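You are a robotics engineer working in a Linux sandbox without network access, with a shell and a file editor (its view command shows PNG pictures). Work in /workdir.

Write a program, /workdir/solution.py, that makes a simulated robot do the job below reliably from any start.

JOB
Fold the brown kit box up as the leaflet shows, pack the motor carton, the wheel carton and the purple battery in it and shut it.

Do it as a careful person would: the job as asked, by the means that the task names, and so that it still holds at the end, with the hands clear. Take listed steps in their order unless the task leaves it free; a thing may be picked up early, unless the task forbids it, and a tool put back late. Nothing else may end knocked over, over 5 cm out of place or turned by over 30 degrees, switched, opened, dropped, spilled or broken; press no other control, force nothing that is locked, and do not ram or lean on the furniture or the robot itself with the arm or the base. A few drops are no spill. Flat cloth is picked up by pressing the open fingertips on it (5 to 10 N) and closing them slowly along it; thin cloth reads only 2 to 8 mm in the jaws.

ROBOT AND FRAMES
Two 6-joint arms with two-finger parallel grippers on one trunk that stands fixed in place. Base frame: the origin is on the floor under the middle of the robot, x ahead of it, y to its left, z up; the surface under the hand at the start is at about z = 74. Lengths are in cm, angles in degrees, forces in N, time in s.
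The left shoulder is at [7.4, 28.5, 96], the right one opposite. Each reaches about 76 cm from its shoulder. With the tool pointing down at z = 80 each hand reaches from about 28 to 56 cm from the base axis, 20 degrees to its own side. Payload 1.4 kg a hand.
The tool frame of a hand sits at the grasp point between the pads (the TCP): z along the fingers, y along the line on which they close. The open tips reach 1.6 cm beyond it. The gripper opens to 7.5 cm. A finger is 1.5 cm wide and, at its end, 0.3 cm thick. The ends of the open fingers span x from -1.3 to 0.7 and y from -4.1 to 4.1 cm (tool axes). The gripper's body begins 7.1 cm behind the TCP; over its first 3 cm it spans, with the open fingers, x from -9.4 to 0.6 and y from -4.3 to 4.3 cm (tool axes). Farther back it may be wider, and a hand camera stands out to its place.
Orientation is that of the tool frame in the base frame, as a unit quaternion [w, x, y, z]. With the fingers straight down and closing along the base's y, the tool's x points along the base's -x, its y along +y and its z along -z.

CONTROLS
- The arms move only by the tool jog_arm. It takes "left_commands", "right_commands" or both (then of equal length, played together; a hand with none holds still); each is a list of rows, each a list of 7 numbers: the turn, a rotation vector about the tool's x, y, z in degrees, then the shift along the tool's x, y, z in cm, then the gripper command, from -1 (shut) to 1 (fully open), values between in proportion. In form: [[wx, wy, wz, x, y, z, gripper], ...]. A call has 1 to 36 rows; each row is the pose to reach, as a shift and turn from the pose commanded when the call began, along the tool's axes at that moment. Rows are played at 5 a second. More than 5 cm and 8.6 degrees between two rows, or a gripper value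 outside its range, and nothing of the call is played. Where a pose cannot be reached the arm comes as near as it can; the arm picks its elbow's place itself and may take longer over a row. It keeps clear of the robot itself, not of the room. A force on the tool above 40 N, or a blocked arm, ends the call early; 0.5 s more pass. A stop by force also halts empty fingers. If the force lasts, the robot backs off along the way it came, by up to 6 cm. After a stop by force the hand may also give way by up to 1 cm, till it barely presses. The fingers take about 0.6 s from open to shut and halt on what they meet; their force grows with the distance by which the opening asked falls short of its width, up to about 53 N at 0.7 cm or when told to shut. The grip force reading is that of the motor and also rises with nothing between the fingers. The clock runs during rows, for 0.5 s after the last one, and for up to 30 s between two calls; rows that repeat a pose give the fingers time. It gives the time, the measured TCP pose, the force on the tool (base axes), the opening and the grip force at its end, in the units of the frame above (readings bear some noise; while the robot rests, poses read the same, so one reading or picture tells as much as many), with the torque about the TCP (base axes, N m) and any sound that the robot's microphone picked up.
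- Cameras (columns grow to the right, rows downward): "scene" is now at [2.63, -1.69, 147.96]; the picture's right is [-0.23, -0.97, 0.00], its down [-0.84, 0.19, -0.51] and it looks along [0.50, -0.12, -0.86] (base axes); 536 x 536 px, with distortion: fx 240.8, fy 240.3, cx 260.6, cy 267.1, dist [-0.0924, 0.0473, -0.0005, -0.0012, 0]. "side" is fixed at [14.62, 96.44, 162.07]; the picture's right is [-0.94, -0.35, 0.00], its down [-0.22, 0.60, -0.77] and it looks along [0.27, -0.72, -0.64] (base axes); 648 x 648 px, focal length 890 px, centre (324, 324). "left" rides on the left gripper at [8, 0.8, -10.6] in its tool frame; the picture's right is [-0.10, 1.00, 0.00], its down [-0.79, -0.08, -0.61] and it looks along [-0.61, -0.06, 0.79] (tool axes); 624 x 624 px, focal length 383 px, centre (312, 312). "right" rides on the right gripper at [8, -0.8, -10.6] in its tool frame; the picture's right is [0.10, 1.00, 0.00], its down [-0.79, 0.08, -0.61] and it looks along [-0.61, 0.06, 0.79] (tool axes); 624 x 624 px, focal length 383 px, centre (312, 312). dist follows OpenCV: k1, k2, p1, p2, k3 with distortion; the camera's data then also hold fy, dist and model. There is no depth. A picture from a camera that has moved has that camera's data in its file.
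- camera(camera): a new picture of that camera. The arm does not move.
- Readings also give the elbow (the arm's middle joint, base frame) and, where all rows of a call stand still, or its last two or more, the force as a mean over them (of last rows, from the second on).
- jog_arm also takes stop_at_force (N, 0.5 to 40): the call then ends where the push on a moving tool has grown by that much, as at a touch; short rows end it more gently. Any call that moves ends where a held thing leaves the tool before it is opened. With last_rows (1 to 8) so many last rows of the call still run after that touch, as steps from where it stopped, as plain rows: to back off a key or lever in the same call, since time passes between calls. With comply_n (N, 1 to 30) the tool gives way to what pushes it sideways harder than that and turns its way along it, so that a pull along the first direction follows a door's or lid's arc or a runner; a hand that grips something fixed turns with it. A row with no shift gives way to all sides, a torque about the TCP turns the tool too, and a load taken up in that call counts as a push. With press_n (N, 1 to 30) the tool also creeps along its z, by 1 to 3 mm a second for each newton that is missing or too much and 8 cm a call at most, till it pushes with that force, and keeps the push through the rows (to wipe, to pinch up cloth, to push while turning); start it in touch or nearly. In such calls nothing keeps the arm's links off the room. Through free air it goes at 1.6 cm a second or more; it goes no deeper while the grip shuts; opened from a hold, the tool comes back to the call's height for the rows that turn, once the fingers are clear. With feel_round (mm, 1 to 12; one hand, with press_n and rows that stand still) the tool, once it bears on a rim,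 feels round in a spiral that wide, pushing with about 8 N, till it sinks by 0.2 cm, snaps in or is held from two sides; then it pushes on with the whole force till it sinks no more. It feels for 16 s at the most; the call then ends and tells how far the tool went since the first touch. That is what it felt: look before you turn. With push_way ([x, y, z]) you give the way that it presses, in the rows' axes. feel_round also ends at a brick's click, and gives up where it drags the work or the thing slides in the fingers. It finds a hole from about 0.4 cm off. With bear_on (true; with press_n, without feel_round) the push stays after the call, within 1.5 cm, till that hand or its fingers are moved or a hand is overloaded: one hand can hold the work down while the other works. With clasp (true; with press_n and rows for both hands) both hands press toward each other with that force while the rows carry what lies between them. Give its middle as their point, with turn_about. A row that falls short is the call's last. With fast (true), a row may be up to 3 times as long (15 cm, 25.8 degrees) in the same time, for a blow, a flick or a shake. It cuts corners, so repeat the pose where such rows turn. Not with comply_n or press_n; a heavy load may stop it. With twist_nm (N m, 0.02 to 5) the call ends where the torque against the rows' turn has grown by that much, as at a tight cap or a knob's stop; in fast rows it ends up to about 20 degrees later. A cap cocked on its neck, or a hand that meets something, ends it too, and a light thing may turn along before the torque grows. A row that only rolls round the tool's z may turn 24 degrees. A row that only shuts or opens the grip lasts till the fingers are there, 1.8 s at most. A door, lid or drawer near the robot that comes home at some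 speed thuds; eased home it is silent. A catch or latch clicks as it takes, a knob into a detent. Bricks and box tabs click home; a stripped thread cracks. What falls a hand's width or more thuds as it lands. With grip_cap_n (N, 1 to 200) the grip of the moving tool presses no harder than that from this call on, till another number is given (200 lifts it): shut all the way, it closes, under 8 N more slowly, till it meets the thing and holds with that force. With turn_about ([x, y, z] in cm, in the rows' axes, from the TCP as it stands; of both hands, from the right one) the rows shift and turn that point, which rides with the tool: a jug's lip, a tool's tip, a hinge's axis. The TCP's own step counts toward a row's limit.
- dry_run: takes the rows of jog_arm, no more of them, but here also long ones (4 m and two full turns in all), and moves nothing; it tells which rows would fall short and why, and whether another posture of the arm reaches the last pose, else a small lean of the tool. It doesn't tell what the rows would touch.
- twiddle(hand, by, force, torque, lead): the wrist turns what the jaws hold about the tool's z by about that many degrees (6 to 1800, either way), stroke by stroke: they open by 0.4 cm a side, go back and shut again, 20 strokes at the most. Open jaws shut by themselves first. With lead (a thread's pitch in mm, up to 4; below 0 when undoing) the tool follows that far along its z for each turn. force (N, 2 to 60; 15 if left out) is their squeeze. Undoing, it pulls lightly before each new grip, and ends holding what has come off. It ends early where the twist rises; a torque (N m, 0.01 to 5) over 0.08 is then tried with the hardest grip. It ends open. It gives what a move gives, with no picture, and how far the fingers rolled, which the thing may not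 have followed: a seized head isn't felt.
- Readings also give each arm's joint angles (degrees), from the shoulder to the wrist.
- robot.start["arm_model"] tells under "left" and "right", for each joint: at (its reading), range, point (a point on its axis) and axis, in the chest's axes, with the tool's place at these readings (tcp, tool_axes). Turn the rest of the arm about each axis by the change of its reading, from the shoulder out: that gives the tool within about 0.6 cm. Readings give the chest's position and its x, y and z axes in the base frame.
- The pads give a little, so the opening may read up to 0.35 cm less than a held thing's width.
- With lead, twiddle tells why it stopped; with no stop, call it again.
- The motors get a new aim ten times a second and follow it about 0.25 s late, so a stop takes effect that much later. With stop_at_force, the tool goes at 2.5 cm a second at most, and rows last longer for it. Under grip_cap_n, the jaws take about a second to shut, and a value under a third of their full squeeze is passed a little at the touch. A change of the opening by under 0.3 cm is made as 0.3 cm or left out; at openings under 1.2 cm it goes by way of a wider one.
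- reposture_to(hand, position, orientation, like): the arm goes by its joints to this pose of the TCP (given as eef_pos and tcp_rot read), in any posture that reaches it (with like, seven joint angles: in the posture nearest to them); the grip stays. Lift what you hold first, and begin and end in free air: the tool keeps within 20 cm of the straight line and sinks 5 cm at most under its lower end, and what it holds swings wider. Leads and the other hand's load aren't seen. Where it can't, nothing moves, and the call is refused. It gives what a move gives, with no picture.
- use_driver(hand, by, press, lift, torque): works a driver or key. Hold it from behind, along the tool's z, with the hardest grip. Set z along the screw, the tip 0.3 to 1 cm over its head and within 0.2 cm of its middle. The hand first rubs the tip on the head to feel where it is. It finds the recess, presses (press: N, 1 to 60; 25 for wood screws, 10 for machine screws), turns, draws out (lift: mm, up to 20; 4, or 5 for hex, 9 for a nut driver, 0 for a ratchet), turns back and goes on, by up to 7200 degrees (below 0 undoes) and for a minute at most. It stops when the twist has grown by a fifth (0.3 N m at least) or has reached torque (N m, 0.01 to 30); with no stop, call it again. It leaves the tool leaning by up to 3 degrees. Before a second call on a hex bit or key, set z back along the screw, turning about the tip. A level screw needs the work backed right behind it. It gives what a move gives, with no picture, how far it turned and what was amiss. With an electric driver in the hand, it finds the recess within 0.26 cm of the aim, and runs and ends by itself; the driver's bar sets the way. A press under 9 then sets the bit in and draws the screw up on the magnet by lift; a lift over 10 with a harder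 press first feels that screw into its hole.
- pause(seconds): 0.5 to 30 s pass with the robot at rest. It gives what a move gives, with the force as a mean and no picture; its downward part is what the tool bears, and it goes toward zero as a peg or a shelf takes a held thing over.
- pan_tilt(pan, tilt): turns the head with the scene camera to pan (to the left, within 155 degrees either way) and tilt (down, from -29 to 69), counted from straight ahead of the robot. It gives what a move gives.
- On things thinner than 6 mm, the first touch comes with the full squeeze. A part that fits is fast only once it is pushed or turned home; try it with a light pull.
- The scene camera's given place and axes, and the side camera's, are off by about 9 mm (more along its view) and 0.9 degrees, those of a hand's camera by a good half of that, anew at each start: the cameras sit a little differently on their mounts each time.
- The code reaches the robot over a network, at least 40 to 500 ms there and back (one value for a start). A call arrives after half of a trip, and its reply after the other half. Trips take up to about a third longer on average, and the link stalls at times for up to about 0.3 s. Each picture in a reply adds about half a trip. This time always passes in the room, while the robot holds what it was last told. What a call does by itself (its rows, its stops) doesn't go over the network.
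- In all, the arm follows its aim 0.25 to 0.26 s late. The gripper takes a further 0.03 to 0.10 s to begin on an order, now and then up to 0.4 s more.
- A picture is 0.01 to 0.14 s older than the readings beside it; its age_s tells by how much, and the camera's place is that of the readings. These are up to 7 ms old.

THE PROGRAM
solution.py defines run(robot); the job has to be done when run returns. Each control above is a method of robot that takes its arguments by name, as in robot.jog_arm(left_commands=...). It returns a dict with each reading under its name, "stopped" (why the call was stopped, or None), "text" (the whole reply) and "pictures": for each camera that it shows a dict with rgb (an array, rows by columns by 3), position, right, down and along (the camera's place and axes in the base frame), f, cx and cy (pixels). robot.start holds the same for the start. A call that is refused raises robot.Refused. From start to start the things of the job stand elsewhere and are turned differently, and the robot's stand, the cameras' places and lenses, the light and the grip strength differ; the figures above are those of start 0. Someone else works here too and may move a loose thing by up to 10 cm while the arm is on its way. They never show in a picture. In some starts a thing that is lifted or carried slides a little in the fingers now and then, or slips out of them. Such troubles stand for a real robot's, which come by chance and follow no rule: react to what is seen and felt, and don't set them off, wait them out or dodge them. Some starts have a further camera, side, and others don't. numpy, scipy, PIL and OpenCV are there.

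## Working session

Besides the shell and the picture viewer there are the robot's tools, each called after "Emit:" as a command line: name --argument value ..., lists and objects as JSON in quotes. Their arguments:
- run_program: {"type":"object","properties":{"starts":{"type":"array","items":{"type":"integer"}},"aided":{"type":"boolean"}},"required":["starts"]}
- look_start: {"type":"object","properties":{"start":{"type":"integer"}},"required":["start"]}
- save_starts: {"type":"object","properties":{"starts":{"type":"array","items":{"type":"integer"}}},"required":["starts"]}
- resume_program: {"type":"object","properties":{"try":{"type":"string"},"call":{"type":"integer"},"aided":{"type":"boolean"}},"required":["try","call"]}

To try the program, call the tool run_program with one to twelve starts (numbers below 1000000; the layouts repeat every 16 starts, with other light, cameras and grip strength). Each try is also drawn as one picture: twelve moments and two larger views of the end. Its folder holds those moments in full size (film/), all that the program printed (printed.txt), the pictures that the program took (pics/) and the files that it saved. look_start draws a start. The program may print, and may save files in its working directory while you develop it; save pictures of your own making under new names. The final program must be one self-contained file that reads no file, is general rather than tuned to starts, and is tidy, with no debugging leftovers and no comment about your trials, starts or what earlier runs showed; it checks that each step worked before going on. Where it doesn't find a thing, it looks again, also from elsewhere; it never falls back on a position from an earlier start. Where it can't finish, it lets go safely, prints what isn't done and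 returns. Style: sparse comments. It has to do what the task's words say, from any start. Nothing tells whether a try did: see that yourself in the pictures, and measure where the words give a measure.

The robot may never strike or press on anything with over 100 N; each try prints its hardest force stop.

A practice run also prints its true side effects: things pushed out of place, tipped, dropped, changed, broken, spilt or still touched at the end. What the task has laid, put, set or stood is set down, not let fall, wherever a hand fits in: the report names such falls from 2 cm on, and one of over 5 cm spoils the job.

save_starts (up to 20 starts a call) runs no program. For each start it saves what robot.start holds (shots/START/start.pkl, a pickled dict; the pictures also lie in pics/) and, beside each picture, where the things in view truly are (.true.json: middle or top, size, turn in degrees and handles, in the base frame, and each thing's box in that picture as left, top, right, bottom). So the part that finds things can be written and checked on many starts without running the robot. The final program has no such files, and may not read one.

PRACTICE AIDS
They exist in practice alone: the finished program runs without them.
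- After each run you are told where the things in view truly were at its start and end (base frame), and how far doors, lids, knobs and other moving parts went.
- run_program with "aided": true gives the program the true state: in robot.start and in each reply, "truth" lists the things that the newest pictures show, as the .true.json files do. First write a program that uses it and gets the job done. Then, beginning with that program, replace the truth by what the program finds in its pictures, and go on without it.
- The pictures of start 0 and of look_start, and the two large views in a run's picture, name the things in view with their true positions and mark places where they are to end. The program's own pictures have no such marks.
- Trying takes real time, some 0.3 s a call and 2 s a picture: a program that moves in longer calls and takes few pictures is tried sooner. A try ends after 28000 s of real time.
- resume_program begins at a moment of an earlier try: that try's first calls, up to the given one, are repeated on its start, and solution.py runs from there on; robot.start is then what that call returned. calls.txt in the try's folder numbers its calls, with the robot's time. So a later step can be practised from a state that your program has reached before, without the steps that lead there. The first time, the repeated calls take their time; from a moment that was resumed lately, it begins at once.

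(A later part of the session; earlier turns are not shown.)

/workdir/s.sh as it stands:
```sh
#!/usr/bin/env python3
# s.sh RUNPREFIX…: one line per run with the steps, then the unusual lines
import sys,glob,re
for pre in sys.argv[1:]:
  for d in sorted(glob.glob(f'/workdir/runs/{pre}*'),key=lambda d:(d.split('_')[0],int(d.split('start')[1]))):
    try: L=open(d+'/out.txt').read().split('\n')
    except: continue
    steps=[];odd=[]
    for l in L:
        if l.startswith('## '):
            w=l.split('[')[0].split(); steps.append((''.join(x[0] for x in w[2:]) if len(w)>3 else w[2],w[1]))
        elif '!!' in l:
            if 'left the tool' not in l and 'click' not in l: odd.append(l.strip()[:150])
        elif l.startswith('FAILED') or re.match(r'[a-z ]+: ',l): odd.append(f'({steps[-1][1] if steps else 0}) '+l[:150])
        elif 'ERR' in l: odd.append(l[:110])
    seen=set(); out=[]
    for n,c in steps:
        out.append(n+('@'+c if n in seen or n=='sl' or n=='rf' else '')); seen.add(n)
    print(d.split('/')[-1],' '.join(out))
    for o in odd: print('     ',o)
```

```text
truly, parts that move: brown kit box left side turns from 90 (shut) to 0 (open) degrees: 0 at the start, -0.1 to 149 on the way, 89.6 at the end; brown kit box left front ear turns from 90 (shut) to 0 (open) degrees: -0 at the start, -31.5 to 162.7 on the way, 89.6 at the end; brown kit box left back ear turns from 90 (shut) to 0 (open) degrees: 0 at the start, -32.1 to 169.9 on the way, 89.4 at the end; brown kit box front wall turns from 90 (shut) to 0 (open) degrees: -0 at the start, -0.1 to 90.6 on the way, 89.5 at the end; brown kit box wall top turns from 90 (shut) to 0 (open) degrees: -0 at the start, -0 to 97.8 on the way, 82.4 at the end; brown kit box back wall turns from 90 (shut)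 to 0 (open) degrees: -0 at the start, -0.8 to 90.5 on the way, 87.4 at the end; brown kit box inner wall turns from 90 (shut) to 0 (open) degrees: 0 at the start, 0 to 109.3 on the way, 96.7 at the end; brown kit box left lid wing turns from 90 (shut) to 0 (open) degrees: 0 at the start, 0 to 171.6 on the way, 94.9 at the end

start 1027: the program ran to its end; ended at 1161 s after 452 calls; force stops 0; side effects: none; picture: runs/171_start1027/film.png
truly, at the start (base frame, cm): brown kit box middle [38.3, 10.3, 74.1], turned 4.0 degrees; motor carton middle [39.7, -20.1, 75.9], turned 8.0 degrees; brown kit box inside top [38.3, 10.5, 74.3], turned 4.0 degrees; wheel carton middle [40.4, -27.6, 75.6], turned 8.0 degrees; purple battery middle [41.2, -35.0, 75.2], turned 3.0 degrees; brown kit box left side middle [26.8, 9.6, 74.1], turned to 0.0 degrees (shut 90.0, open 0.0); blue parts tray middle [40.4, -27.6, 74.6], turned 6.0 degrees; brown kit box left front ear middle [27.5, -1.6, 74.1], turned to -0.0 degrees (shut 90.0, open 0.0); brown kit box front wall middle [39.0, -0.7, 74.1], turned to -0.0 degrees (shut 90.0, open 0.0); brown kit box wall top middle [39.1, -3.5, 74.1], turned to -0.0 degrees (shut 90.0, open 0.0); brown kit box left back ear middle [26.1, 20.6, 74.1], turned to 0.0 degrees (shut 90.0, open 0.0); brown kit box inner wall middle [39.3, -6.1, 74.1], turned to 0.0 degrees (shut 90.0, open 0.0); brown kit box back wall middle [37.6, 21.4, 74.1], turned to -0.0 degrees (shut 90.0, open 0.0); brown kit box right side middle [49.8, 11.1, 74.1], turned to 0.0 degrees (shut 90.0, open 0.0); brown kit box right front ear middle [50.5, -0.2, 74.1], turned to -0.0 degrees (shut 90.0, open 0.0); brown kit box left lid wing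 middle [26.4, 31.6, 74.1], turned to 0.0 degrees (shut 90.0, open 0.0)
truly, at the end (base frame, cm): brown kit box middle [40.3, 10.9, 74.1], turned 1.0 degrees; motor carton middle [43.7, 10.9, 75.8], turned 92.0 degrees; brown kit box inside top [40.3, 11.1, 74.3], turned 1.0 degrees; wheel carton middle [36.4, 13.7, 75.5], turned 2.0 degrees; purple battery middle [36.6, 7.9, 75.1], turned 1.0 degrees; brown kit box wall top middle [40.5, 2.6, 79.0], turned to 81.2 degrees (shut 90.0, open 0.0); brown kit box left front ear middle [34.3, 2.5, 76.6], turned to 89.6 degrees (shut 90.0, open 0.0); brown kit box lid flap middle [40.5, 3.4, 77.1], turned to 87.3 degrees (shut 90.0, open 0.0); brown kit box front wall middle [40.6, 2.3, 76.6], turned to 89.5 degrees (shut 90.0, open 0.0); brown kit box inner wall middle [40.5, 3.0, 76.7], turned to 97.8 degrees (shut 90.0, open 0.0); brown kit box left back ear middle [33.7, 19.1, 76.6], turned to 89.8 degrees (shut 90.0, open 0.0); brown kit box back wall middle [40.1, 19.7, 76.6], turned to 87.4 degrees (shut 90.0, open 0.0); brown kit box left lid wing middle [31.8, 11.1, 77.1], turned to 94.9 degrees (shut 90.0, open 0.0); brown kit box lid middle [40.3, 11.7, 79.0], turned to 92.3 degrees (shut 90.0, open 0.0); brown kit box left side middle [31.2, 10.7, 76.6], turned to 89.6 degrees (shut 90.0, open 0.0); brown kit box right front ear middle [46.8, 2.8, 76.6], turned to 89.6 degrees (shut 90.0, open 0.0)
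truly, parts that move: brown kit box left side turns from 90 (shut) to 0 (open) degrees: 0 at the start, 0 to 147.8 on the way, 89.6 at the end; brown kit box left front ear turns from 90 (shut) to 0 (open) degrees: -0 at the start, -27.8 to 171.1 on the way, 89.6 at the end; brown kit box front wall turns from 90 (shut) to 0 (open) degrees: -0 at the start, -0.1 to 90.6 on the way, 89.5 at the end; brown kit box wall top turns from 90 (shut) to 0 (open) degrees: -0 at the start, -0 to 98.4 on the way, 81.2 at the end; brown kit box left back ear turns from 90 (shut) to 0 (open) degrees: 0 at the start, -27.8 to 171.3 on the way, 89.8 at the end; brown kit box inner wall turns from 90 (shut) to 0 (open) degrees: 0 at the start, 0 to 109.7 on the way, 97.8 at the end; brown kit box back wall turns from 90 (shut) to 0 (open) degrees: -0 at the start, -0.2 to 90.6 on the way, 87.4 at the end; brown kit box right side turns from 90 (shut) to 0 (open) degrees: 0 at the start, 0 to 150 on the way, 89.6 at the end

start 1028: the program ran to its end; ended at 1322 s after 490 calls; force stops 0; side effects: none; picture: runs/171_start1028/film.png
truly, at the start (base frame, cm): brown kit box middle [34.0, 10.4, 74.1], turned -9.0 degrees; motor carton middle [45.7, -20.4, 75.9], turned -107.0 degrees; brown kit box inside top [34.0, 10.6, 74.3], turned -9.0 degrees; wheel carton middle [38.6, -17.9, 75.6], turned -107.0 degrees; purple battery middle [31.5, -15.4, 75.2], turned -112.0 degrees; brown kit box left side middle [22.5, 12.1, 74.1], turned to 0.0 degrees (shut 90.0, open 0.0); brown kit box back wall middle [35.6, 21.3, 74.1], turned to -0.0 degrees (shut 90.0, open 0.0); brown kit box front wall middle [32.3, -0.6, 74.1], turned to -0.0 degrees (shut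 90.0, open 0.0); brown kit box left back ear middle [24.2, 23.0, 74.1], turned to 0.0 degrees (shut 90.0, open 0.0); brown kit box right side middle [45.4, 8.7, 74.1], turned to 0.0 degrees (shut 90.0, open 0.0); brown kit box wall top middle [31.9, -3.3, 74.1], turned to -0.0 degrees (shut 90.0, open 0.0); brown kit box left front ear middle [20.9, 1.0, 74.1], turned to -0.0 degrees (shut 90.0, open 0.0); blue parts tray middle [38.6, -17.9, 74.6], turned -109.0 degrees; brown kit box inner wall middle [31.5, -5.9, 74.1], turned to 0.0 degrees (shut 90.0, open 0.0); brown kit box right back ear middle [47.0, 19.6, 74.1], turned to 0.0 degrees (shut 90.0, open 0.0); brown kit box right front ear middle [43.7, -2.4, 74.1], turned to -0.0 degrees (shut 90.0, open 0.0)
truly, at the end (base frame, cm): brown kit box middle [40.4, 8.6, 74.1], turned -2.0 degrees; motor carton middle [44.0, 9.3, 75.8], turned -92.0 degrees; brown kit box inside top [40.4, 8.7, 74.3], turned -2.0 degrees; wheel carton middle [37.1, 11.3, 75.5], turned -93.0 degrees; purple battery middle [36.5, 5.0, 75.1], turned -92.0 degrees; brown kit box wall top middle [40.1, 0.2, 79.0], turned to 80.7 degrees (shut 90.0, open 0.0); brown kit box left front ear middle [33.9, 0.4, 76.6], turned to 89.6 degrees (shut 90.0, open 0.0); brown kit box front wall middle [40.1, -0.1, 76.6], turned to 89.5 degrees (shut 90.0, open 0.0); brown kit box inner wall middle [40.1, 0.6, 76.7], turned to 98.4 degrees (shut 90.0, open 0.0); brown kit box lid flap middle [40.2, 1.1, 76.9], turned to 86.7 degrees (shut 90.0, open 0.0); brown kit box left back ear middle [34.2, 17.1, 76.6], turned to 89.4 degrees (shut 90.0, open 0.0); brown kit box back wall middle [40.7, 17.3, 76.6], turned to 87.4 degrees (shut 90.0, open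 0.0); brown kit box lid middle [40.4, 9.3, 78.9], turned to 93.0 degrees (shut 90.0, open 0.0); brown kit box left lid wing middle [31.9, 9.3, 77.0], turned to 95.5 degrees (shut 90.0, open 0.0); brown kit box right front ear middle [46.4, 0.0, 76.6], turned to 89.6 degrees (shut 90.0, open 0.0); brown kit box left side middle [31.3, 8.9, 76.6], turned to 89.6 degrees (shut 90.0, open 0.0)
truly, parts that move: brown kit box left side turns from 90 (shut) to 0 (open) degrees: 0 at the start, 0 to 148.4 on the way, 89.6 at the end; brown kit box back wall turns from 90 (shut) to 0 (open) degrees: -0 at the start, -0.1 to 90.6 on the way, 87.4 at the end; brown kit box front wall turns from 90 (shut) to 0 (open) degrees: -0 at the start, -0.1 to 90.6 on the way, 89.5 at the end; brown kit box left back ear turns from 90 (shut) to 0 (open) degrees: 0 at the start, -29.4 to 170.5 on the way, 89.4 at the end; brown kit box right side turns from 90 (shut) to 0 (open) degrees: 0 at the start, 0 to 150.4 on the way, 89.7 at the end; brown kit box wall top turns from 90 (shut) to 0 (open) degrees: -0 at the start, -0 to 97.7 on the way, 80.7 at the end; brown kit box left front ear turns from 90 (shut) to 0 (open) degrees: -0 at the start, -28.8 to 169.8 on the way, 89.6 at the end; brown kit box inner wall turns from 90 (shut) to 0 (open) degrees: 0 at the start, 0 to 110.9 on the way, 98.4 at the end

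start 1029: the program ran to its end; ended at 1340 s after 515 calls; force stops 0; side effects: none; picture: runs/171_start1029/film.png
truly, at the start (base frame, cm): brown kit box middle [51.5, 9.0, 74.1], turned 26.0 degrees; motor carton middle [52.6, -17.8, 75.9], turned 80.0 degrees; brown kit box inside top [51.4, 9.2, 74.3], turned 26.0 degrees; wheel carton middle [59.9, -19.4, 75.6], turned 80.0 degrees; purple battery middle [67.3, -21.0, 75.2], turned 75.0 degrees; brown kit box left back ear middle [36.3, 13.9, 74.1], turned to 0.0 degrees (shut 90.0, open 0.0); brown kit box left side middle [41.0, 4.0, 74.1], turned to 0.0 degrees (shut 90.0, open 0.0); brown kit box left lid wing middle [32.4, 24.2, 74.1], turned to 0.0 degrees (shut 90.0, open 0.0); brown kit box back wall middle [46.7, 19.0, 74.1], turned to -0.0 degrees (shut 90.0, open 0.0); brown kit box left front ear middle [45.9, -6.1, 74.1], turned to -0.0 degrees (shut 90.0, open 0.0); brown kit box lid middle [42.1, 28.5, 74.1], turned to 0.0 degrees (shut 90.0, open 0.0); brown kit box front wall middle [56.3, -1.0, 74.1], turned to -0.0 degrees (shut 90.0, open 0.0); blue parts tray middle [59.9, -19.4, 74.6], turned 78.0 degrees; brown kit box wall top middle [57.5, -3.5, 74.1], turned to -0.0 degrees (shut 90.0, open 0.0); brown kit box inner wall middle [58.6, -5.9, 74.1], turned to 0.0 degrees (shut 90.0, open 0.0); brown kit box right back ear middle [57.1, 23.9, 74.1], turned to 0.0 degrees (shut 90.0, open 0.0)
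truly, at the end (base frame, cm): brown kit box middle [43.0, 9.2, 74.1], turned 3.0 degrees; motor carton middle [46.1, 9.5, 75.8], turned 93.0 degrees; brown kit box inside top [43.0, 9.3, 74.3], turned 3.0 degrees; wheel carton middle [39.0, 12.0, 75.5], turned 93.0 degrees; purple battery middle [39.5, 7.0, 75.1], turned 93.0 degrees; brown kit box wall top middle [43.4, 0.8, 79.0], turned to 81.1 degrees (shut 90.0, open 0.0); brown kit box left front ear middle [37.2, 0.5, 76.6], turned to 89.6 degrees (shut 90.0, open 0.0); brown kit box lid flap middle [43.4, 1.7, 77.1], turned to 87.5 degrees (shut 90.0, open 0.0); brown kit box front wall middle [43.4, 0.5, 76.6], turned to 89.5 degrees (shut 90.0, open 0.0); brown kit box inner wall middle [43.4, 1.2, 76.7], turned to 97.9 degrees (shut 90.0, open 0.0); brown kit box left back ear middle [36.1, 17.2, 76.6], turned to 89.6 degrees (shut 90.0, open 0.0); brown kit box back wall middle [42.5, 17.9, 76.6], turned to 87.4 degrees (shut 90.0, open 0.0); brown kit box lid middle [42.9, 9.9, 79.0], turned to 92.1 degrees (shut 90.0, open 0.0); brown kit box left lid wing middle [34.4, 9.1, 77.2], turned to 94.1 degrees (shut 90.0, open 0.0); brown kit box right front ear middle [49.6, 1.2, 76.6], turned to 89.6 degrees (shut 90.0, open 0.0); brown kit box left side middle [33.8, 8.7, 76.6], turned to 89.7 degrees (shut 90.0, open 0.0)
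truly, parts that move: brown kit box left back ear turns from 90 (shut) to 0 (open) degrees: 0 at the start, -29.6 to 172 on the way, 89.6 at the end; brown kit box left side turns from 90 (shut) to 0 (open) degrees: 0 at the start, 0 to 148.4 on the way, 89.7 at the end; brown kit box left lid wing turns from 90 (shut) to 0 (open) degrees: 0 at the start, 0 to 169.8 on the way, 94.1 at the end; brown kit box back wall turns from 90 (shut) to 0 (open) degrees: -0 at the start, -1.9 to 90.6 on the way, 87.4 at the end; brown kit box left front ear turns from 90 (shut) to 0 (open) degrees: -0 at the start, -29 to 170.6 on the way, 89.6 at the end; brown kit box lid turns from 90 (shut) to 0 (open) degrees: 0 at the start, -1.3 to 94.4 on the way, 92.1 at the end; brown kit box front wall turns from 90 (shut) to 0 (open) degrees: -0 at the start, -0 to 90.6 on the way, 89.5 at the end; brown kit box wall top turns from 90 (shut) to 0 (open) degrees: -0 at the start, -0 to 98.3 on the way, 81.1 at the end

start 1030: the program ran to its end; ended at 1277 s after 523 calls; force stops 1, the hardest at 40 N; side effects: none; picture: runs/171_start1030/film.png
truly, at the start (base frame, cm): brown kit box middle [48.2, 13.8, 74.1], turned 9.0 degrees; motor carton middle [59.6, -24.6, 75.9], turned -139.0 degrees; brown kit box inside top [48.1, 13.9, 74.3], turned 9.0 degrees; wheel carton middle [55.0, -18.7, 75.6], turned -139.0 degrees; purple battery middle [50.3, -12.9, 75.2], turned -144.0 degrees; brown kit box left side middle [36.7, 12.0, 74.1], turned to 0.0 degrees (shut 90.0, open 0.0); brown kit box left front ear middle [38.4, 0.9, 74.1], turned to -0.0 degrees (shut 90.0, open 0.0); brown kit box left back ear middle [35.1, 22.9, 74.1], turned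 to 0.0 degrees (shut 90.0, open 0.0); blue parts tray middle [55.0, -18.7, 74.6], turned -141.0 degrees; brown kit box inner wall middle [50.6, -2.6, 74.1], turned to 0.0 degrees (shut 90.0, open 0.0); brown kit box front wall middle [49.8, 2.8, 74.1], turned to -0.0 degrees (shut 90.0, open 0.0); brown kit box wall top middle [50.2, 0.1, 74.1], turned to -0.0 degrees (shut 90.0, open 0.0); brown kit box back wall middle [46.5, 24.7, 74.1], turned to -0.0 degrees (shut 90.0, open 0.0); brown kit box left lid wing middle [34.4, 33.9, 74.1], turned to 0.0 degrees (shut 90.0, open 0.0); brown kit box lid middle [44.9, 35.1, 74.1], turned to 0.0 degrees (shut 90.0, open 0.0); brown kit box right side middle [59.6, 15.5, 74.1], turned to 0.0 degrees (shut 90.0, open 0.0)
truly, at the end (base frame, cm): brown kit box middle [42.4, 7.6, 74.1], turned -1.0 degrees; motor carton middle [45.7, 8.0, 75.8], turned -91.0 degrees; brown kit box inside top [42.4, 7.8, 74.3], turned -1.0 degrees; wheel carton middle [38.6, 10.5, 75.5], turned -90.0 degrees; purple battery middle [38.3, 4.4, 75.1], turned -91.0 degrees; brown kit box wall top middle [42.2, -0.8, 79.0], turned to 83.7 degrees (shut 90.0, open 0.0); brown kit box left front ear middle [36.0, -0.7, 76.6], turned to 89.6 degrees (shut 90.0, open 0.0); brown kit box front wall middle [42.2, -1.1, 76.6], turned to 89.4 degrees (shut 90.0, open 0.0); brown kit box inner wall middle [42.2, -0.4, 76.7], turned to 95.4 degrees (shut 90.0, open 0.0); brown kit box left back ear middle [36.0, 16.0, 76.6], turned to 89.5 degrees (shut 90.0, open 0.0); brown kit box lid flap middle [42.2, 0.1, 76.4], turned to 85.3 degrees (shut 90.0, open 0.0); brown kit box back wall middle [42.5, 16.3, 76.6], turned to 87.6 degrees (shut 90.0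, open 0.0); brown kit box lid middle [42.4, 8.3, 78.7], turned to 94.5 degrees (shut 90.0, open 0.0); brown kit box right front ear middle [48.5, -0.9, 76.6], turned to 89.6 degrees (shut 90.0, open 0.0); brown kit box left side middle [33.2, 7.7, 76.6], turned to 89.6 degrees (shut 90.0, open 0.0); brown kit box left lid wing middle [33.8, 8.2, 76.8], turned to 95.1 degrees (shut 90.0, open 0.0)
truly, parts that move: brown kit box left side turns from 90 (shut) to 0 (open) degrees: 0 at the start, 0 to 149 on the way, 89.6 at the end; brown kit box left front ear turns from 90 (shut) to 0 (open) degrees: -0 at the start, -31.6 to 169.7 on the way, 89.6 at the end; brown kit box left back ear turns from 90 (shut) to 0 (open) degrees: 0 at the start, -32.2 to 169.3 on the way, 89.5 at the end; brown kit box inner wall turns from 90 (shut) to 0 (open) degrees: 0 at the start, 0 to 108.6 on the way, 95.4 at the end; brown kit box front wall turns from 90 (shut) to 0 (open) degrees: -0 at the start, -0.1 to 90.6 on the way, 89.4 at the end; brown kit box wall top turns from 90 (shut) to 0 (open) degrees: -0 at the start, -0 to 97.7 on the way, 83.7 at the end; brown kit box back wall turns from 90 (shut) to 0 (open) degrees: -0 at the start, -0.1 to 90.5 on the way, 87.6 at the end; brown kit box left lid wing turns from 90 (shut) to 0 (open) degrees: 0 at the start, 0 to 171.9 on the way, 95.1 at the end

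start 1031: the program ran to its end; ended at 1167 s after 454 calls; force stops 0; side effects: none; picture: runs/171_start1031/film.png
truly, at the start (base frame, cm): brown kit box middle [40.4, 7.0, 74.1], turned -10.0 degrees; motor carton middle [48.2, -26.7, 75.9], turned -36.0 degrees; brown kit box inside top [40.4, 7.2, 74.3], turned -10.0 degrees; wheel carton middle [43.6, -32.7, 75.6], turned -36.0 degrees; purple battery middle [39.0, -38.6, 75.2], turned -41.0 degrees; brown kit box left front ear middle [27.0, -2.1, 74.1], turned to -0.0 degrees (shut 90.0, open 0.0); brown kit box left side middle [29.0, 9.0, 74.1], turned to 0.0 degrees (shut 90.0, open 0.0); brown kit box front wall middle [38.4, -3.9, 74.1], turned to -0.0 degrees (shut 90.0, open 0.0); brown kit box wall top middle [38.0, -6.6, 74.1], turned to -0.0 degrees (shut 90.0, open 0.0); blue parts tray middle [43.6, -32.7, 74.6], turned -38.0 degrees; brown kit box inner wall middle [37.5, -9.2, 74.1], turned to 0.0 degrees (shut 90.0, open 0.0); brown kit box left back ear middle [30.9, 19.9, 74.1], turned to 0.0 degrees (shut 90.0, open 0.0); brown kit box back wall middle [42.3, 17.9, 74.1], turned to -0.0 degrees (shut 90.0, open 0.0); brown kit box right front ear middle [49.8, -6.0, 74.1], turned to -0.0 degrees (shut 90.0, open 0.0); brown kit box right side middle [51.8, 5.0, 74.1], turned to 0.0 degrees (shut 90.0, open 0.0); brown kit box left lid wing middle [33.7, 30.5, 74.1], turned to 0.0 degrees (shut 90.0, open 0.0)
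truly, at the end (base frame, cm): brown kit box middle [39.4, 9.4, 74.1], turned 0.0 degrees; motor carton middle [42.6, 9.8, 75.8], turned 90.0 degrees; brown kit box inside top [39.4, 9.6, 74.3], turned 0.0 degrees; wheel carton middle [35.6, 12.2, 75.5], turned -1.0 degrees; purple battery middle [37.4, 5.8, 75.1], turned 90.0 degrees; brown kit box wall top middle [39.3, 1.0, 79.0], turned to 83.3 degrees (shut 90.0, open 0.0); brown kit box left front ear middle [33.1, 1.1, 76.6], turned to 89.6 degrees (shut 90.0, open 0.0); brown kit box front wall middle [39.3, 0.7, 76.6], turned to 89.4 degrees (shut 90.0, open 0.0); brown kit box lid flap middle [39.3, 1.9, 76.9], turned to 86.9 degrees (shut 90.0, open 0.0); brown kit box inner wall middle [39.3, 1.4, 76.7], turned to 95.8 degrees (shut 90.0, open 0.0); brown kit box left back ear middle [32.9, 17.7, 76.6], turned to 90.2 degrees (shut 90.0, open 0.0); brown kit box back wall middle [39.4, 18.1, 76.6], turned to 87.5 degrees (shut 90.0, open 0.0); brown kit box lid middle [39.4, 10.1, 78.9], turned to 92.8 degrees (shut 90.0, open 0.0); brown kit box left lid wing middle [30.8, 9.8, 77.1], turned to 95.1 degrees (shut 90.0, open 0.0); brown kit box left side middle [30.2, 9.4, 76.6], turned to 89.6 degrees (shut 90.0, open 0.0); brown kit box right front ear middle [45.5, 1.0, 76.6], turned to 89.6 degrees (shut 90.0, open 0.0)
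truly, parts that move: brown kit box left front ear turns from 90 (shut) to 0 (open) degrees: -0 at the start, -28.6 to 165.3 on the way, 89.6 at the end; brown kit box left side turns from 90 (shut) to 0 (open) degrees: 0 at the start, 0 to 148.3 on the way, 89.6 at the end; brown kit box front wall turns from 90 (shut) to 0 (open) degrees: -0 at the start, -0.4 to 90.6 on the way, 89.4 at the end; brown kit box wall top turns from 90 (shut) to 0 (open) degrees: -0 at the start, -0 to 98.3 on the way, 83.3 at the end; brown kit box inner wall turns from 90 (shut) to 0 (open) degrees: 0 at the start, 0 to 103.8 on the way, 95.8 at the end; brown kit box left back ear turns from 90 (shut) to 0 (open) degrees: 0 at the start, -29.2 to 170.1 on the way, 90.2 at the end; brown kit box back wall turns from 90 (shut) to 0 (open) degrees: -0 at the start, -0.1 to 90.6 on the way, 87.5 at the end; brown kit box right front ear turns from 90 (shut) to 0 (open) degrees: -0 at the start, -31.6 to 172 on the way, 89.6 at the end

start 1034: the program ran to its end; ended at 1112 s after 448 calls; force stops 1, the hardest at 40 N; side effects: none; picture: runs/171_start1034/film.png
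truly, at the start (base frame, cm): brown kit box middle [38.6, 7.5, 74.1], turned -8.0 degrees; motor carton middle [35.8, -18.6, 75.9], turned -16.0 degrees; brown kit box inside top [38.7, 7.7, 74.3], turned -8.0 degrees; wheel carton middle [33.5, -25.8, 75.6], turned -16.0 degrees; purple battery middle [31.2, -32.9, 75.2], turned -21.0 degrees; blue parts tray middle [33.5, -25.8, 74.6], turned -18.0 degrees; brown kit box left front ear middle [25.7, -2.1, 74.1], turned to -0.0 degrees (shut 90.0, open 0.0); brown kit box left side middle [27.2, 9.1, 74.1], turned to 0.0 degrees (shut 90.0, open 0.0); brown kit box front wall middle [37.1, -3.5, 74.1], turned to -0.0 degrees (shut 90.0, open 0.0); brown kit box wall top middle [36.8, -6.2, 74.1], turned to -0.0 degrees (shut 90.0, open 0.0); brown kit box inner wall middle [36.4, -8.8, 74.1], turned to 0.0 degrees (shut 90.0, open 0.0); brown kit box left back ear middle [28.7, 20.0, 74.1], turned to 0.0 degrees (shut 90.0, open 0.0); brown kit box back wall middle [40.1, 18.5, 74.1], turned to -0.0 degrees (shut 90.0, open 0.0); brown kit box right front ear middle [48.6, -5.2, 74.1], turned to -0.0 degrees (shut 90.0, open 0.0); brown kit box right side middle [50.1, 6.0, 74.1], turned to 0.0 degrees (shut 90.0, open 0.0); brown kit box right back ear middle [51.6, 16.9, 74.1], turned to 0.0 degrees (shut 90.0, open 0.0)
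truly, at the end (base frame, cm): brown kit box middle [38.4, 10.2, 74.1], turned 0.0 degrees; motor carton middle [42.0, 10.4, 75.8], turned 90.0 degrees; brown kit box inside top [38.4, 10.4, 74.3], turned 0.0 degrees; wheel carton middle [34.6, 13.2, 75.5], turned 0.0 degrees; purple battery middle [34.5, 6.9, 75.1], turned 0.0 degrees; brown kit box wall top middle [38.4, 1.9, 79.0], turned to 80.5 degrees (shut 90.0, open 0.0); brown kit box left front ear middle [32.1, 1.9, 76.6], turned to 89.6 degrees (shut 90.0, open 0.0); brown kit box lid flap middle [38.4, 2.7, 77.2], turned to 87.7 degrees (shut 90.0, open 0.0); brown kit box front wall middle [38.4, 1.6, 76.6], turned to 89.5 degrees (shut 90.0, open 0.0); brown kit box inner wall middle [38.4, 2.3, 76.7], turned to 98.6 degrees (shut 90.0, open 0.0); brown kit box left back ear middle [31.9, 18.6, 76.6], turned to 90.0 degrees (shut 90.0, open 0.0); brown kit box back wall middle [38.4, 19.0, 76.6], turned to 87.4 degrees (shut 90.0, open 0.0); brown kit box lid middle [38.4, 11.0, 79.1], turned to 91.9 degrees (shut 90.0, open 0.0); brown kit box left lid wing middle [29.8, 10.6, 77.2], turned to 94.1 degrees (shut 90.0, open 0.0); brown kit box left side middle [29.2, 10.2, 76.6], turned to 89.6 degrees (shut 90.0, open 0.0); brown kit box right front ear middle [44.6, 1.9, 76.6], turned to 89.6 degrees (shut 90.0, open 0.0)
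truly, parts that move: brown kit box left front ear turns from 90 (shut) to 0 (open) degrees: -0 at the start, -28.8 to 168.9 on the way, 89.6 at the end; brown kit box left side turns from 90 (shut) to 0 (open) degrees: 0 at the start, 0 to 148.4 on the way, 89.6 at the end; brown kit box front wall turns from 90 (shut) to 0 (open) degrees: -0 at the start, -0.1 to 90.6 on the way, 89.5 at the end; brown kit box wall top turns from 90 (shut) to 0 (open) degrees: -0 at the start, -0 to 98.4 on the way, 80.5 at the end; brown kit box inner wall turns from 90 (shut) to 0 (open) degrees: 0 at the start, 0 to 111.4 on the way, 98.6 at the end; brown kit box left back ear turns from 90 (shut) to 0 (open) degrees: 0 at the start, -29.4 to 171.1 on the way, 90 at the end; brown kit box back wall turns from 90 (shut) to 0 (open) degrees: -0 at the start, -0.1 to 90.5 on the way, 87.4 at the end; brown kit box right front ear turns from 90 (shut) to 0 (open) degrees: -0 at the start, -32.6 to 172 on the way, 89.6 at the end

start 1037: the program ran to its end; ended at 1391 s after 494 calls; force stops 0; side effects: none; picture: runs/171_start1037/film.png
truly, at the start (base frame, cm): brown kit box middle [31.2, 11.1, 74.1], turned 12.0 degrees; motor carton middle [24.3, -20.2, 75.9], turned 25.0 degrees; brown kit box inside top [31.2, 11.3, 74.3], turned 12.0 degrees; wheel carton middle [27.2, -27.1, 75.6], turned 25.0 degrees; purple battery middle [30.2, -34.0, 75.2], turned 20.0 degrees; brown kit box left front ear middle [22.3, -2.2, 74.1], turned to -0.0 degrees (shut 90.0, open 0.0); brown kit box front wall middle [33.5, 0.3, 74.1], turned to -0.0 degrees (shut 90.0, open 0.0); brown kit box wall top middle [34.1, -2.4, 74.1], turned to -0.0 degrees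 (shut 90.0, open 0.0); brown kit box left side middle [19.9, 8.8, 74.1], turned to 0.0 degrees (shut 90.0, open 0.0); brown kit box inner wall middle [34.6, -5.0, 74.1], turned to 0.0 degrees (shut 90.0, open 0.0); blue parts tray middle [27.2, -27.1, 74.6], turned 23.0 degrees; brown kit box right front ear middle [44.9, 2.5, 74.1], turned to -0.0 degrees (shut 90.0, open 0.0); brown kit box right side middle [42.6, 13.5, 74.1], turned to 0.0 degrees (shut 90.0, open 0.0); brown kit box left back ear middle [17.7, 19.5, 74.1], turned to 0.0 degrees (shut 90.0, open 0.0); brown kit box back wall middle [29.0, 22.0, 74.1], turned to -0.0 degrees (shut 90.0, open 0.0); brown kit box right back ear middle [40.3, 24.3, 74.1], turned to 0.0 degrees (shut 90.0, open 0.0)
truly, at the end (base frame, cm): brown kit box middle [39.3, 8.8, 74.1], turned -1.0 degrees; motor carton middle [42.7, 9.3, 75.8], turned 0.0 degrees; brown kit box inside top [39.3, 9.0, 74.3], turned -1.0 degrees; wheel carton middle [35.7, 11.4, 75.5], turned 179.0 degrees; purple battery middle [33.1, 5.6, 75.6], turned 90.0 degrees; brown kit box wall top middle [39.2, 0.5, 79.0], turned to 82.4 degrees (shut 90.0, open 0.0); brown kit box left front ear middle [33.0, 0.6, 76.6], turned to 89.6 degrees (shut 90.0, open 0.0); brown kit box lid flap middle [39.2, 1.3, 77.1], turned to 87.4 degrees (shut 90.0, open 0.0); brown kit box front wall middle [39.2, 0.2, 76.6], turned to 89.5 degrees (shut 90.0, open 0.0); brown kit box inner wall middle [39.2, 0.9, 76.7], turned to 96.7 degrees (shut 90.0, open 0.0); brown kit box left back ear middle [32.9, 17.2, 76.6], turned to 89.8 degrees (shut 90.0, open 0.0); brown kit box back wall middle [39.4, 17.6, 76.6], turned to 87.4 degrees (shut 90.0, open 0.0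); brown kit box lid middle [39.3, 9.6, 79.0], turned to 92.2 degrees (shut 90.0, open 0.0); brown kit box left lid wing middle [30.8, 9.3, 77.2], turned to 95.8 degrees (shut 90.0, open 0.0); brown kit box left side middle [30.1, 8.9, 76.6], turned to 89.6 degrees (shut 90.0, open 0.0); brown kit box right front ear middle [45.5, 0.4, 76.6], turned to 89.6 degrees (shut 90.0, open 0.0)
truly, parts that move: brown kit box left front ear turns from 90 (shut) to 0 (open) degrees: -0 at the start, -29.4 to 164.5 on the way, 89.6 at the end; brown kit box front wall turns from 90 (shut) to 0 (open) degrees: -0 at the start, -0.1 to 90.6 on the way, 89.5 at the end; brown kit box wall top turns from 90 (shut) to 0 (open) degrees: -0 at the start, -0 to 97.7 on the way, 82.4 at the end; brown kit box left side turns from 90 (shut) to 0 (open) degrees: 0 at the start, 0 to 148.5 on the way, 89.6 at the end; brown kit box inner wall turns from 90 (shut) to 0 (open) degrees: 0 at the start, 0 to 110.8 on the way, 96.7 at the end; brown kit box right front ear turns from 90 (shut) to 0 (open) degrees: -0 at the start, -36.2 to 172 on the way, 89.6 at the end; brown kit box right side turns from 90 (shut) to 0 (open) degrees: 0 at the start, 0 to 150 on the way, 89.6 at the end; brown kit box left back ear turns from 90 (shut) to 0 (open) degrees: 0 at the start, -30 to 170.9 on the way, 89.8 at the end

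start 1038: the program ran to its end; ended at 1266 s after 521 calls; force stops 0; side effects: none; picture: runs/171_start1038/film.png
truly, at the start (base frame, cm): brown kit box middle [49.5, 20.9, 74.1], turned 25.0 degrees; motor carton middle [43.9, -16.2, 75.9], turned 103.0 degrees; brown kit box inside top [49.5, 21.0, 74.3], turned 25.0 degrees; wheel carton middle [51.2, -14.8, 75.6], turned 103.0 degrees; purple battery middle [58.6, -13.3, 75.2], turned 98.0 degrees; brown kit box left side middle [39.0, 16.0, 74.1], turned to 0.0 degrees (shut 90.0, open 0.0); blue parts tray middle [51.2, -14.8, 74.6], turned 101.0 degrees; brown kit box left front ear middle [43.8, 5.8, 74.1], turned to -0.0 degrees (shut 90.0, open 0.0); brown kit box left back ear middle [34.4, 26.0, 74.1], turned to 0.0 degrees (shut 90.0, open 0.0); brown kit box left lid wing middle [30.7, 36.4, 74.1], turned to 0.0 degrees (shut 90.0, open 0.0); brown kit box front wall middle [54.2, 10.8, 74.1], turned to -0.0 degrees (shut 90.0, open 0.0); brown kit box back wall middle [44.9, 30.9, 74.1], turned to -0.0 degrees (shut 90.0, open 0.0); brown kit box wall top middle [55.3, 8.4, 74.1], turned to -0.0 degrees (shut 90.0, open 0.0); brown kit box inner wall middle [56.5, 5.9, 74.1], turned to 0.0 degrees (shut 90.0, open 0.0); brown kit box lid middle [40.5, 40.5, 74.1], turned to -0.0 degrees (shut 90.0, open 0.0)
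truly, at the end (base frame, cm): brown kit box middle [42.5, 7.4, 74.1], turned 0.0 degrees; motor carton middle [45.5, 7.6, 75.8], turned 90.0 degrees; brown kit box inside top [42.5, 7.6, 74.3], turned 0.0 degrees; wheel carton middle [38.9, 10.1, 75.5], turned 89.0 degrees; purple battery middle [38.9, 3.7, 75.1], turned -179.0 degrees; brown kit box wall top middle [42.5, -0.9, 79.0], turned to 83.9 degrees (shut 90.0, open 0.0); brown kit box left front ear middle [36.3, -0.9, 76.6], turned to 89.6 degrees (shut 90.0, open 0.0); brown kit box front wall middle [42.5, -1.3, 76.6], turned to 89.4 degrees (shut 90.0, open 0.0); brown kit box inner wall middle [42.5, -0.5, 76.7], turned to 95.2 degrees (shut 90.0, open 0.0); brown kit box lid flap middle [42.5, -0.1, 76.8], turned to 86.4 degrees (shut 90.0, open 0.0); brown kit box left back ear middle [36.1, 15.8, 76.6], turned to 89.4 degrees (shut 90.0, open 0.0); brown kit box back wall middle [42.5, 16.2, 76.6], turned to 87.4 degrees (shut 90.0, open 0.0); brown kit box lid middle [42.5, 8.1, 78.8], turned to 93.3 degrees (shut 90.0, open 0.0); brown kit box right front ear middle [48.8, -0.9, 76.6], turned to 89.6 degrees (shut 90.0, open 0.0); brown kit box left lid wing middle [34.0, 7.8, 77.0], turned to 94.6 degrees (shut 90.0, open 0.0); brown kit box left side middle [33.4, 7.4, 76.6], turned to 89.6 degrees (shut 90.0, open 0.0)
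truly, parts that move: brown kit box left side turns from 90 (shut) to 0 (open) degrees: 0 at the start, 0 to 149.1 on the way, 89.6 at the end; brown kit box left front ear turns from 90 (shut) to 0 (open) degrees: -0 at the start, -32.1 to 167.9 on the way, 89.6 at the end; brown kit box left back ear turns from 90 (shut) to 0 (open) degrees: 0 at the start, -32.6 to 170.2 on the way, 89.4 at the end; brown kit box left lid wing turns from 90 (shut) to 0 (open) degrees: 0 at the start, 0 to 171.3 on the way, 94.6 at the end; brown kit box front wall turns from 90 (shut) to 0 (open) degrees: -0 at the start, -0.1 to 90.6 on the way, 89.4 at the end; brown kit box back wall turns from 90 (shut) to 0 (open) degrees: -0 at the start, -0.1 to 90.6 on the way, 87.4 at the end; brown kit box wall top turns from 90 (shut) to 0 (open) degrees: -0 at the start, -0 to 98 on the way, 83.9 at the end; brown kit box inner wall turns from 90 (shut) to 0 (open) degrees: 0 at the start, 0 to 105.1 on the way, 95.2 at the end

start 1039: the program ran to its end; ended at 286 s after 83 calls; force stops 0; side effects: none; picture: runs/171_start1039/film.png
truly, at the start (base frame, cm): brown kit box middle [44.2, 9.1, 74.1], turned 148.0 degrees; motor carton middle [54.3, -29.5, 75.9], turned -44.0 degrees; brown kit box inside top [44.1, 8.9, 74.3], turned 148.0 degrees; wheel carton middle [48.9, -34.6, 75.6], turned -44.0 degrees; purple battery middle [43.5, -39.8, 75.2], turned -49.0 degrees; brown kit box right back ear middle [28.6, 5.8, 74.1], turned to 0.0 degrees (shut 90.0, open 0.0); brown kit box right lid wing middle [23.6, -3.9, 74.1], turned to 0.0 degrees (shut 90.0, open 0.0); brown kit box back wall middle [38.3, -0.3, 74.1], turned to -0.0 degrees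 (shut 90.0, open 0.0); brown kit box lid middle [32.7, -9.3, 74.1], turned to -0.0 degrees (shut 90.0, open 0.0); brown kit box lid flap middle [27.4, -17.8, 74.1], turned to 0.0 degrees (shut 90.0, open 0.0); brown kit box right side middle [34.4, 15.2, 74.1], turned to 0.0 degrees (shut 90.0, open 0.0); blue parts tray middle [48.9, -34.6, 74.6], turned -46.0 degrees; brown kit box left lid wing middle [41.5, -15.1, 74.1], turned to 0.0 degrees (shut 90.0, open 0.0); brown kit box left back ear middle [48.2, -6.4, 74.1], turned to 0.0 degrees (shut 90.0, open 0.0); brown kit box right front ear middle [40.4, 24.7, 74.1], turned to -0.0 degrees (shut 90.0, open 0.0); brown kit box left side middle [54.0, 2.9, 74.1], turned to 0.0 degrees (shut 90.0, open 0.0)
truly, at the end (base frame, cm): brown kit box middle [43.8, 15.3, 74.2], turned 89.0 degrees; motor carton middle [54.3, -29.5, 75.9], turned -44.0 degrees; brown kit box inside top [43.6, 15.3, 74.3], turned 89.0 degrees; wheel carton middle [48.9, -34.6, 75.6], turned -44.0 degrees; purple battery middle [43.5, -39.8, 75.2], turned -49.0 degrees; brown kit box right back ear middle [33.0, 27.0, 74.2], turned to 0.6 degrees (shut 90.0, open 0.0); brown kit box right lid wing middle [22.1, 26.3, 74.1], turned to 0.1 degrees (shut 90.0, open 0.0); brown kit box right side middle [44.0, 26.8, 74.2], turned to 0.4 degrees (shut 90.0, open 0.0); blue parts tray middle [48.9, -34.6, 74.6], turned -46.0 degrees; brown kit box lid middle [22.2, 15.7, 74.1], turned to -1.0 degrees (shut 90.0, open 0.0); brown kit box back wall middle [32.7, 15.5, 74.2], turned to 0.5 degrees (shut 90.0, open 0.0); brown kit box lid flap middle [12.1, 15.9, 74.0], turned to 0.0 degrees (shut 90.0, open 0.0); brown kit box right front ear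 middle [55.3, 26.6, 74.2], turned to 0.1 degrees (shut 90.0, open 0.0); brown kit box left lid wing middle [21.6, 5.2, 74.1], turned to 0.4 degrees (shut 90.0, open 0.0); brown kit box left back ear middle [32.5, 4.0, 74.2], turned to 0.2 degrees (shut 90.0, open 0.0)
truly, parts that move: brown kit box right back ear turns from 90 (shut) to 0 (open) degrees: 0 at the start, 0 to 0.6 on the way, 0.6 at the end; brown kit box right lid wing turns from 90 (shut) to 0 (open) degrees: 0 at the start, 0 to 0.1 on the way, 0.1 at the end; brown kit box back wall turns from 90 (shut) to 0 (open) degrees: -0 at the start, -0 to 0.5 on the way, 0.5 at the end; brown kit box lid turns from 90 (shut) to 0 (open) degrees: -0 at the start, -1 to -0 on the way, -1 at the end; brown kit box lid flap turns from 90 (shut) to 0 (open) degrees: 0 at the start, 0 to 0.1 on the way, 0 at the end; brown kit box right side turns from 90 (shut) to 0 (open) degrees: 0 at the start, 0 to 0.4 on the way, 0.4 at the end; brown kit box left lid wing turns from 90 (shut) to 0 (open) degrees: 0 at the start, 0 to 0.4 on the way, 0.4 at the end; brown kit box left back ear turns from 90 (shut) to 0 (open) degrees: 0 at the start, 0 to 0.2 on the way, 0.2 at the end
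```

```bash
cd /workdir && ./s.sh 171 | cut -c1-300; cut -c1-260 runs/171_start1039/out.txt | head -90
```

```text
171_start1024 sfs rsr drag bsr sns rsl bsl ffel ffer sf rf@208 fbe rb fwl fwr pwl pwr rb@350 ff pmc pwc ppb sl@446
171_start1025 sfs rsr bsr sns rsl bsl tow ffel ffer sf rf@209 fbe rb fwl fwr pwl pwr rb@352 ff pmc pwc ppb sl@446
171_start1026 sfs rsr bsr sns rsl bsl tow ffel tow@168 ffer sf rf@225 fbe rb fwl fwr pwl pwr rb@371 ff pmc pwc ppb sl@464
171_start1027 sfs rsr bsr sns rsl bsl ffel ffer sf rf@188 fbe rb fwl fwr pwl pwr rb@331 ff pmc pwc ppb sl@433
171_start1028 sfs rsr bsr sns rsl bsr@114 bsl tow ffel ffer sf rf@228 fbe rb fwl fwr pwl pwr rb@375 ff pmc pwc ppb sl@471
171_start1029 sfs drag rsr bsr tow sns rsl bsl ffel ffer sf rf@227 fbe rb fwl fwr pwl pwr rb@367 ff mb pmc pwc pwc@457 ppb sl@496
      (437) pack wheel carton: the wheel carton is not in the fingers
171_start1030 sfs rsr bsr drag bsr@88 tow sns rsl bsl tow@174 ffel ffer sf rf@251 fbe rb fwl fwr pwl pwr rb@398 ff mb pmc pwc ppb sl@504
      !! 67 stopped in row 3 (left hand): the force on the tool passed its limit at 40 N (the readings are from after the stop); the commanded pose is now t
      (62) bend side right: stopped in row 3 (left hand): the force on the tool passed its limit at 40 N (the readings are from after the stop); the commanded po
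171_start1031 sfs rsr bsr sns rsl bsl ffel ffer sf rf@194 fbe rb fwl fwr pwl pwr rb@333 ff pmc pwc ppb sl@435
171_start1034 sfs rsr bsr sns rsl bsl ffel ffer sf rf@193 fbe rb fwl fwr pwl pwr rb@336 ff pmc pwc ppb sl@429
      !! 206 stopped in row 22 (right hand): the force on the tool passed its limit at 40 N (the readings are from after the stop); the commanded pose is no
      (193) roll front: stopped in row 22 (right hand): the force on the tool passed its limit at 40 N (the readings are from after the stop); the commanded pose 
171_start1037 drag sfs drag@60 rsr bsr sns rsl bsl ffel ffer sf rf@215 fbe rb fwl fwr pwl pwr rb@357 ff pmc pwc ppb ppb@457 sl@475
      (435) pack purple battery: the purple battery is not in the fingers
171_start1038 sfs rsr rsr@62 drag bsr tow sns rsl bsl tow@172 ffel ffer sf rf@250 fbe rb fwl fwr pwl pwr rb@396 ff mb pmc pwc ppb sl@502
171_start1039 
      (0) FAILED the flat box could not be brought into reach and measured ['begin:2253', 'survey:940']
scene [ 44.26  11.21 148.31] [38.5 12.   0. ]
[6 16s] dragged: | l 9.8,-5.7,0.3 e 0.1,-0.3,-0.0 F -0,0,-7 g 0.0/45 | r -6.9,18.8,0.9 e -0.8,-0.4,0.6 F 3,-1,-13 g 0.0/42
scene [ 44.35  18.89 117.05] [38.5 12.   0. ]
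[11 34s] dragged: | l 9.0,3.6,0.2 e -0.2,0.6,-0.1 F -0,-1,-8 g 0.0/42 | r -8.8,3.1,1.2 e -0.1,-1.5,0.9 F 2,2,-11 g 0.0/45
scene [ 44.14  18.65 108.01] [38.5 12.   0. ]
[16 51s] dragged: | l 6.8,4.9,0.1 e -0.8,1.9,-0.2 F 1,-1,-6 g 0.0/43 | r -7.0,2.6,1.2 e 0.3,-1.8,0.9 F 2,2,-11 g 0.0/44
scene [ 44.01  18.52 104.36] [38.5 12.   0. ]
[21 69s] dragged: | l 5.3,5.4,0.1 e -0.8,2.2,-0.2 F 1,-2,-6 g 0.0/44 | r -5.2,2.4,1.3 e 0.7,-1.9,1.0 F 1,2,-10 g 0.0/44
scene [ 44.09  18.44 102.65] [38.5 12.   0. ]
[26 86s] dragged: | l 5.2,5.5,0.1 e -0.8,2.3,-0.2 F 1,-2,-5 g 0.0/44 | r -5.1,2.5,1.3 e 0.8,-1.8,1.0 F 1,2,-10 g 0.0/45
scene [ 44.    18.33 101.13] [38.5 12.   0. ]
[31 104s] dragged: | l 5.1,5.6,0.1 e -0.9,2.5,-0.2 F 1,-2,-4 g 0.0/44 | r -5.1,2.4,1.3 e 0.8,-1.9,1.0 F 1,3,-10 g 0.0/44
scene [43.74 18.22 99.78] [38.5 12.   0. ]
[36 122s] dragged: | l 5.2,5.6,0.1 e -0.9,2.5,-0.2 F 1,-2,-5 g 0.0/40 | r -5.2,2.3,1.3 e 0.6,-1.9,1.0 F 1,3,-11 g 0.0/44
scene [43.69 18.11 98.28] [38.5 12.   0. ]
[41 139s] dragged: | l 5.2,5.7,0.1 e -0.9,2.5,-0.2 F 1,-2,-6 g 0.0/44 | r -5.1,2.6,1.3 e 0.7,-1.7,1.0 F 1,3,-11 g 0.0/44
scene [43.76 18.05 97.23] [38.5 12.   0. ]
[46 157s] dragged: | l 5.0,5.8,0.1 e -1.0,2.6,-0.2 F 1,-2,-4 g 0.0/43 | r -5.0,2.3,1.3 e 0.9,-2.0,1.0 F 1,3,-11 g 0.0/44
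scene [43.64 17.95 96.05] [38.5 12.   0. ]
[51 175s] dragged: | l 4.9,6.1,0.0 e -1.2,2.9,-0.3 F 1,-3,-4 g 0.0/43 | r -5.2,2.3,1.2 e 0.7,-2.0,0.9 F 2,3,-12 g 0.0/45
scene [43.78 17.83 94.49] [38.5 12.   0. ]
[56 192s] dragged: | l 4.9,5.9,0.1 e -1.1,2.8,-0.2 F 2,-2,-2 g 0.0/44 | r -5.0,2.4,1.3 e 0.9,-1.9,1.0 F 1,3,-12 g 0.0/43
scene [43.74 17.7  93.23] [38.5 12.   0. ]
[61 210s] dragged: | l 4.9,6.0,0.1 e -1.1,2.8,-0.2 F 2,-2,-3 g 0.0/44 | r -5.0,2.4,1.3 e 0.9,-1.9,1.0 F 1,3,-12 g 0.0/45
scene [43.8  17.65 92.41] [38.5 12.   0. ]
[66 228s] dragged: | l 5.0,5.8,0.1 e -1.0,2.6,-0.2 F 1,-2,-5 g 0.0/44 | r -5.0,2.3,1.3 e 0.9,-2.0,1.0 F 1,3,-12 g 0.0/44
scene [43.77 17.61 91.44] [38.5 12.   0. ]
[71 245s] dragged: | l 4.9,6.1,0.0 e -1.2,2.9,-0.3 F 1,-3,-4 g 0.0/44 | r -4.9,2.5,1.3 e 1.0,-1.8,1.0 F 1,3,-12 g 0.0/44
scene [43.82 17.52 90.7 ] [38.5 12.   0. ]
[76 262s] dragged: | l 4.9,6.0,0.1 e -1.1,2.8,-0.2 F 1,-3,-3 g 0.0/40 | r -4.8,2.3,1.3 e 1.1,-2.0,1.0 F 1,3,-12 g 0.0/44
scene [43.8  17.4  90.11] [38.5 12.   0. ]
[81 280s] dragged: | l 4.9,6.0,0.1 e -1.1,2.8,-0.2 F 1,-3,-4 g 0.0/44 | r -5.0,2.6,1.3 e 0.9,-1.7,1.0 F 1,3,-11 g 0.0/45
FAILED the flat box could not be brought into reach and measured ['begin:2253', 'survey:940']
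peak MB 126 cpu 19
```

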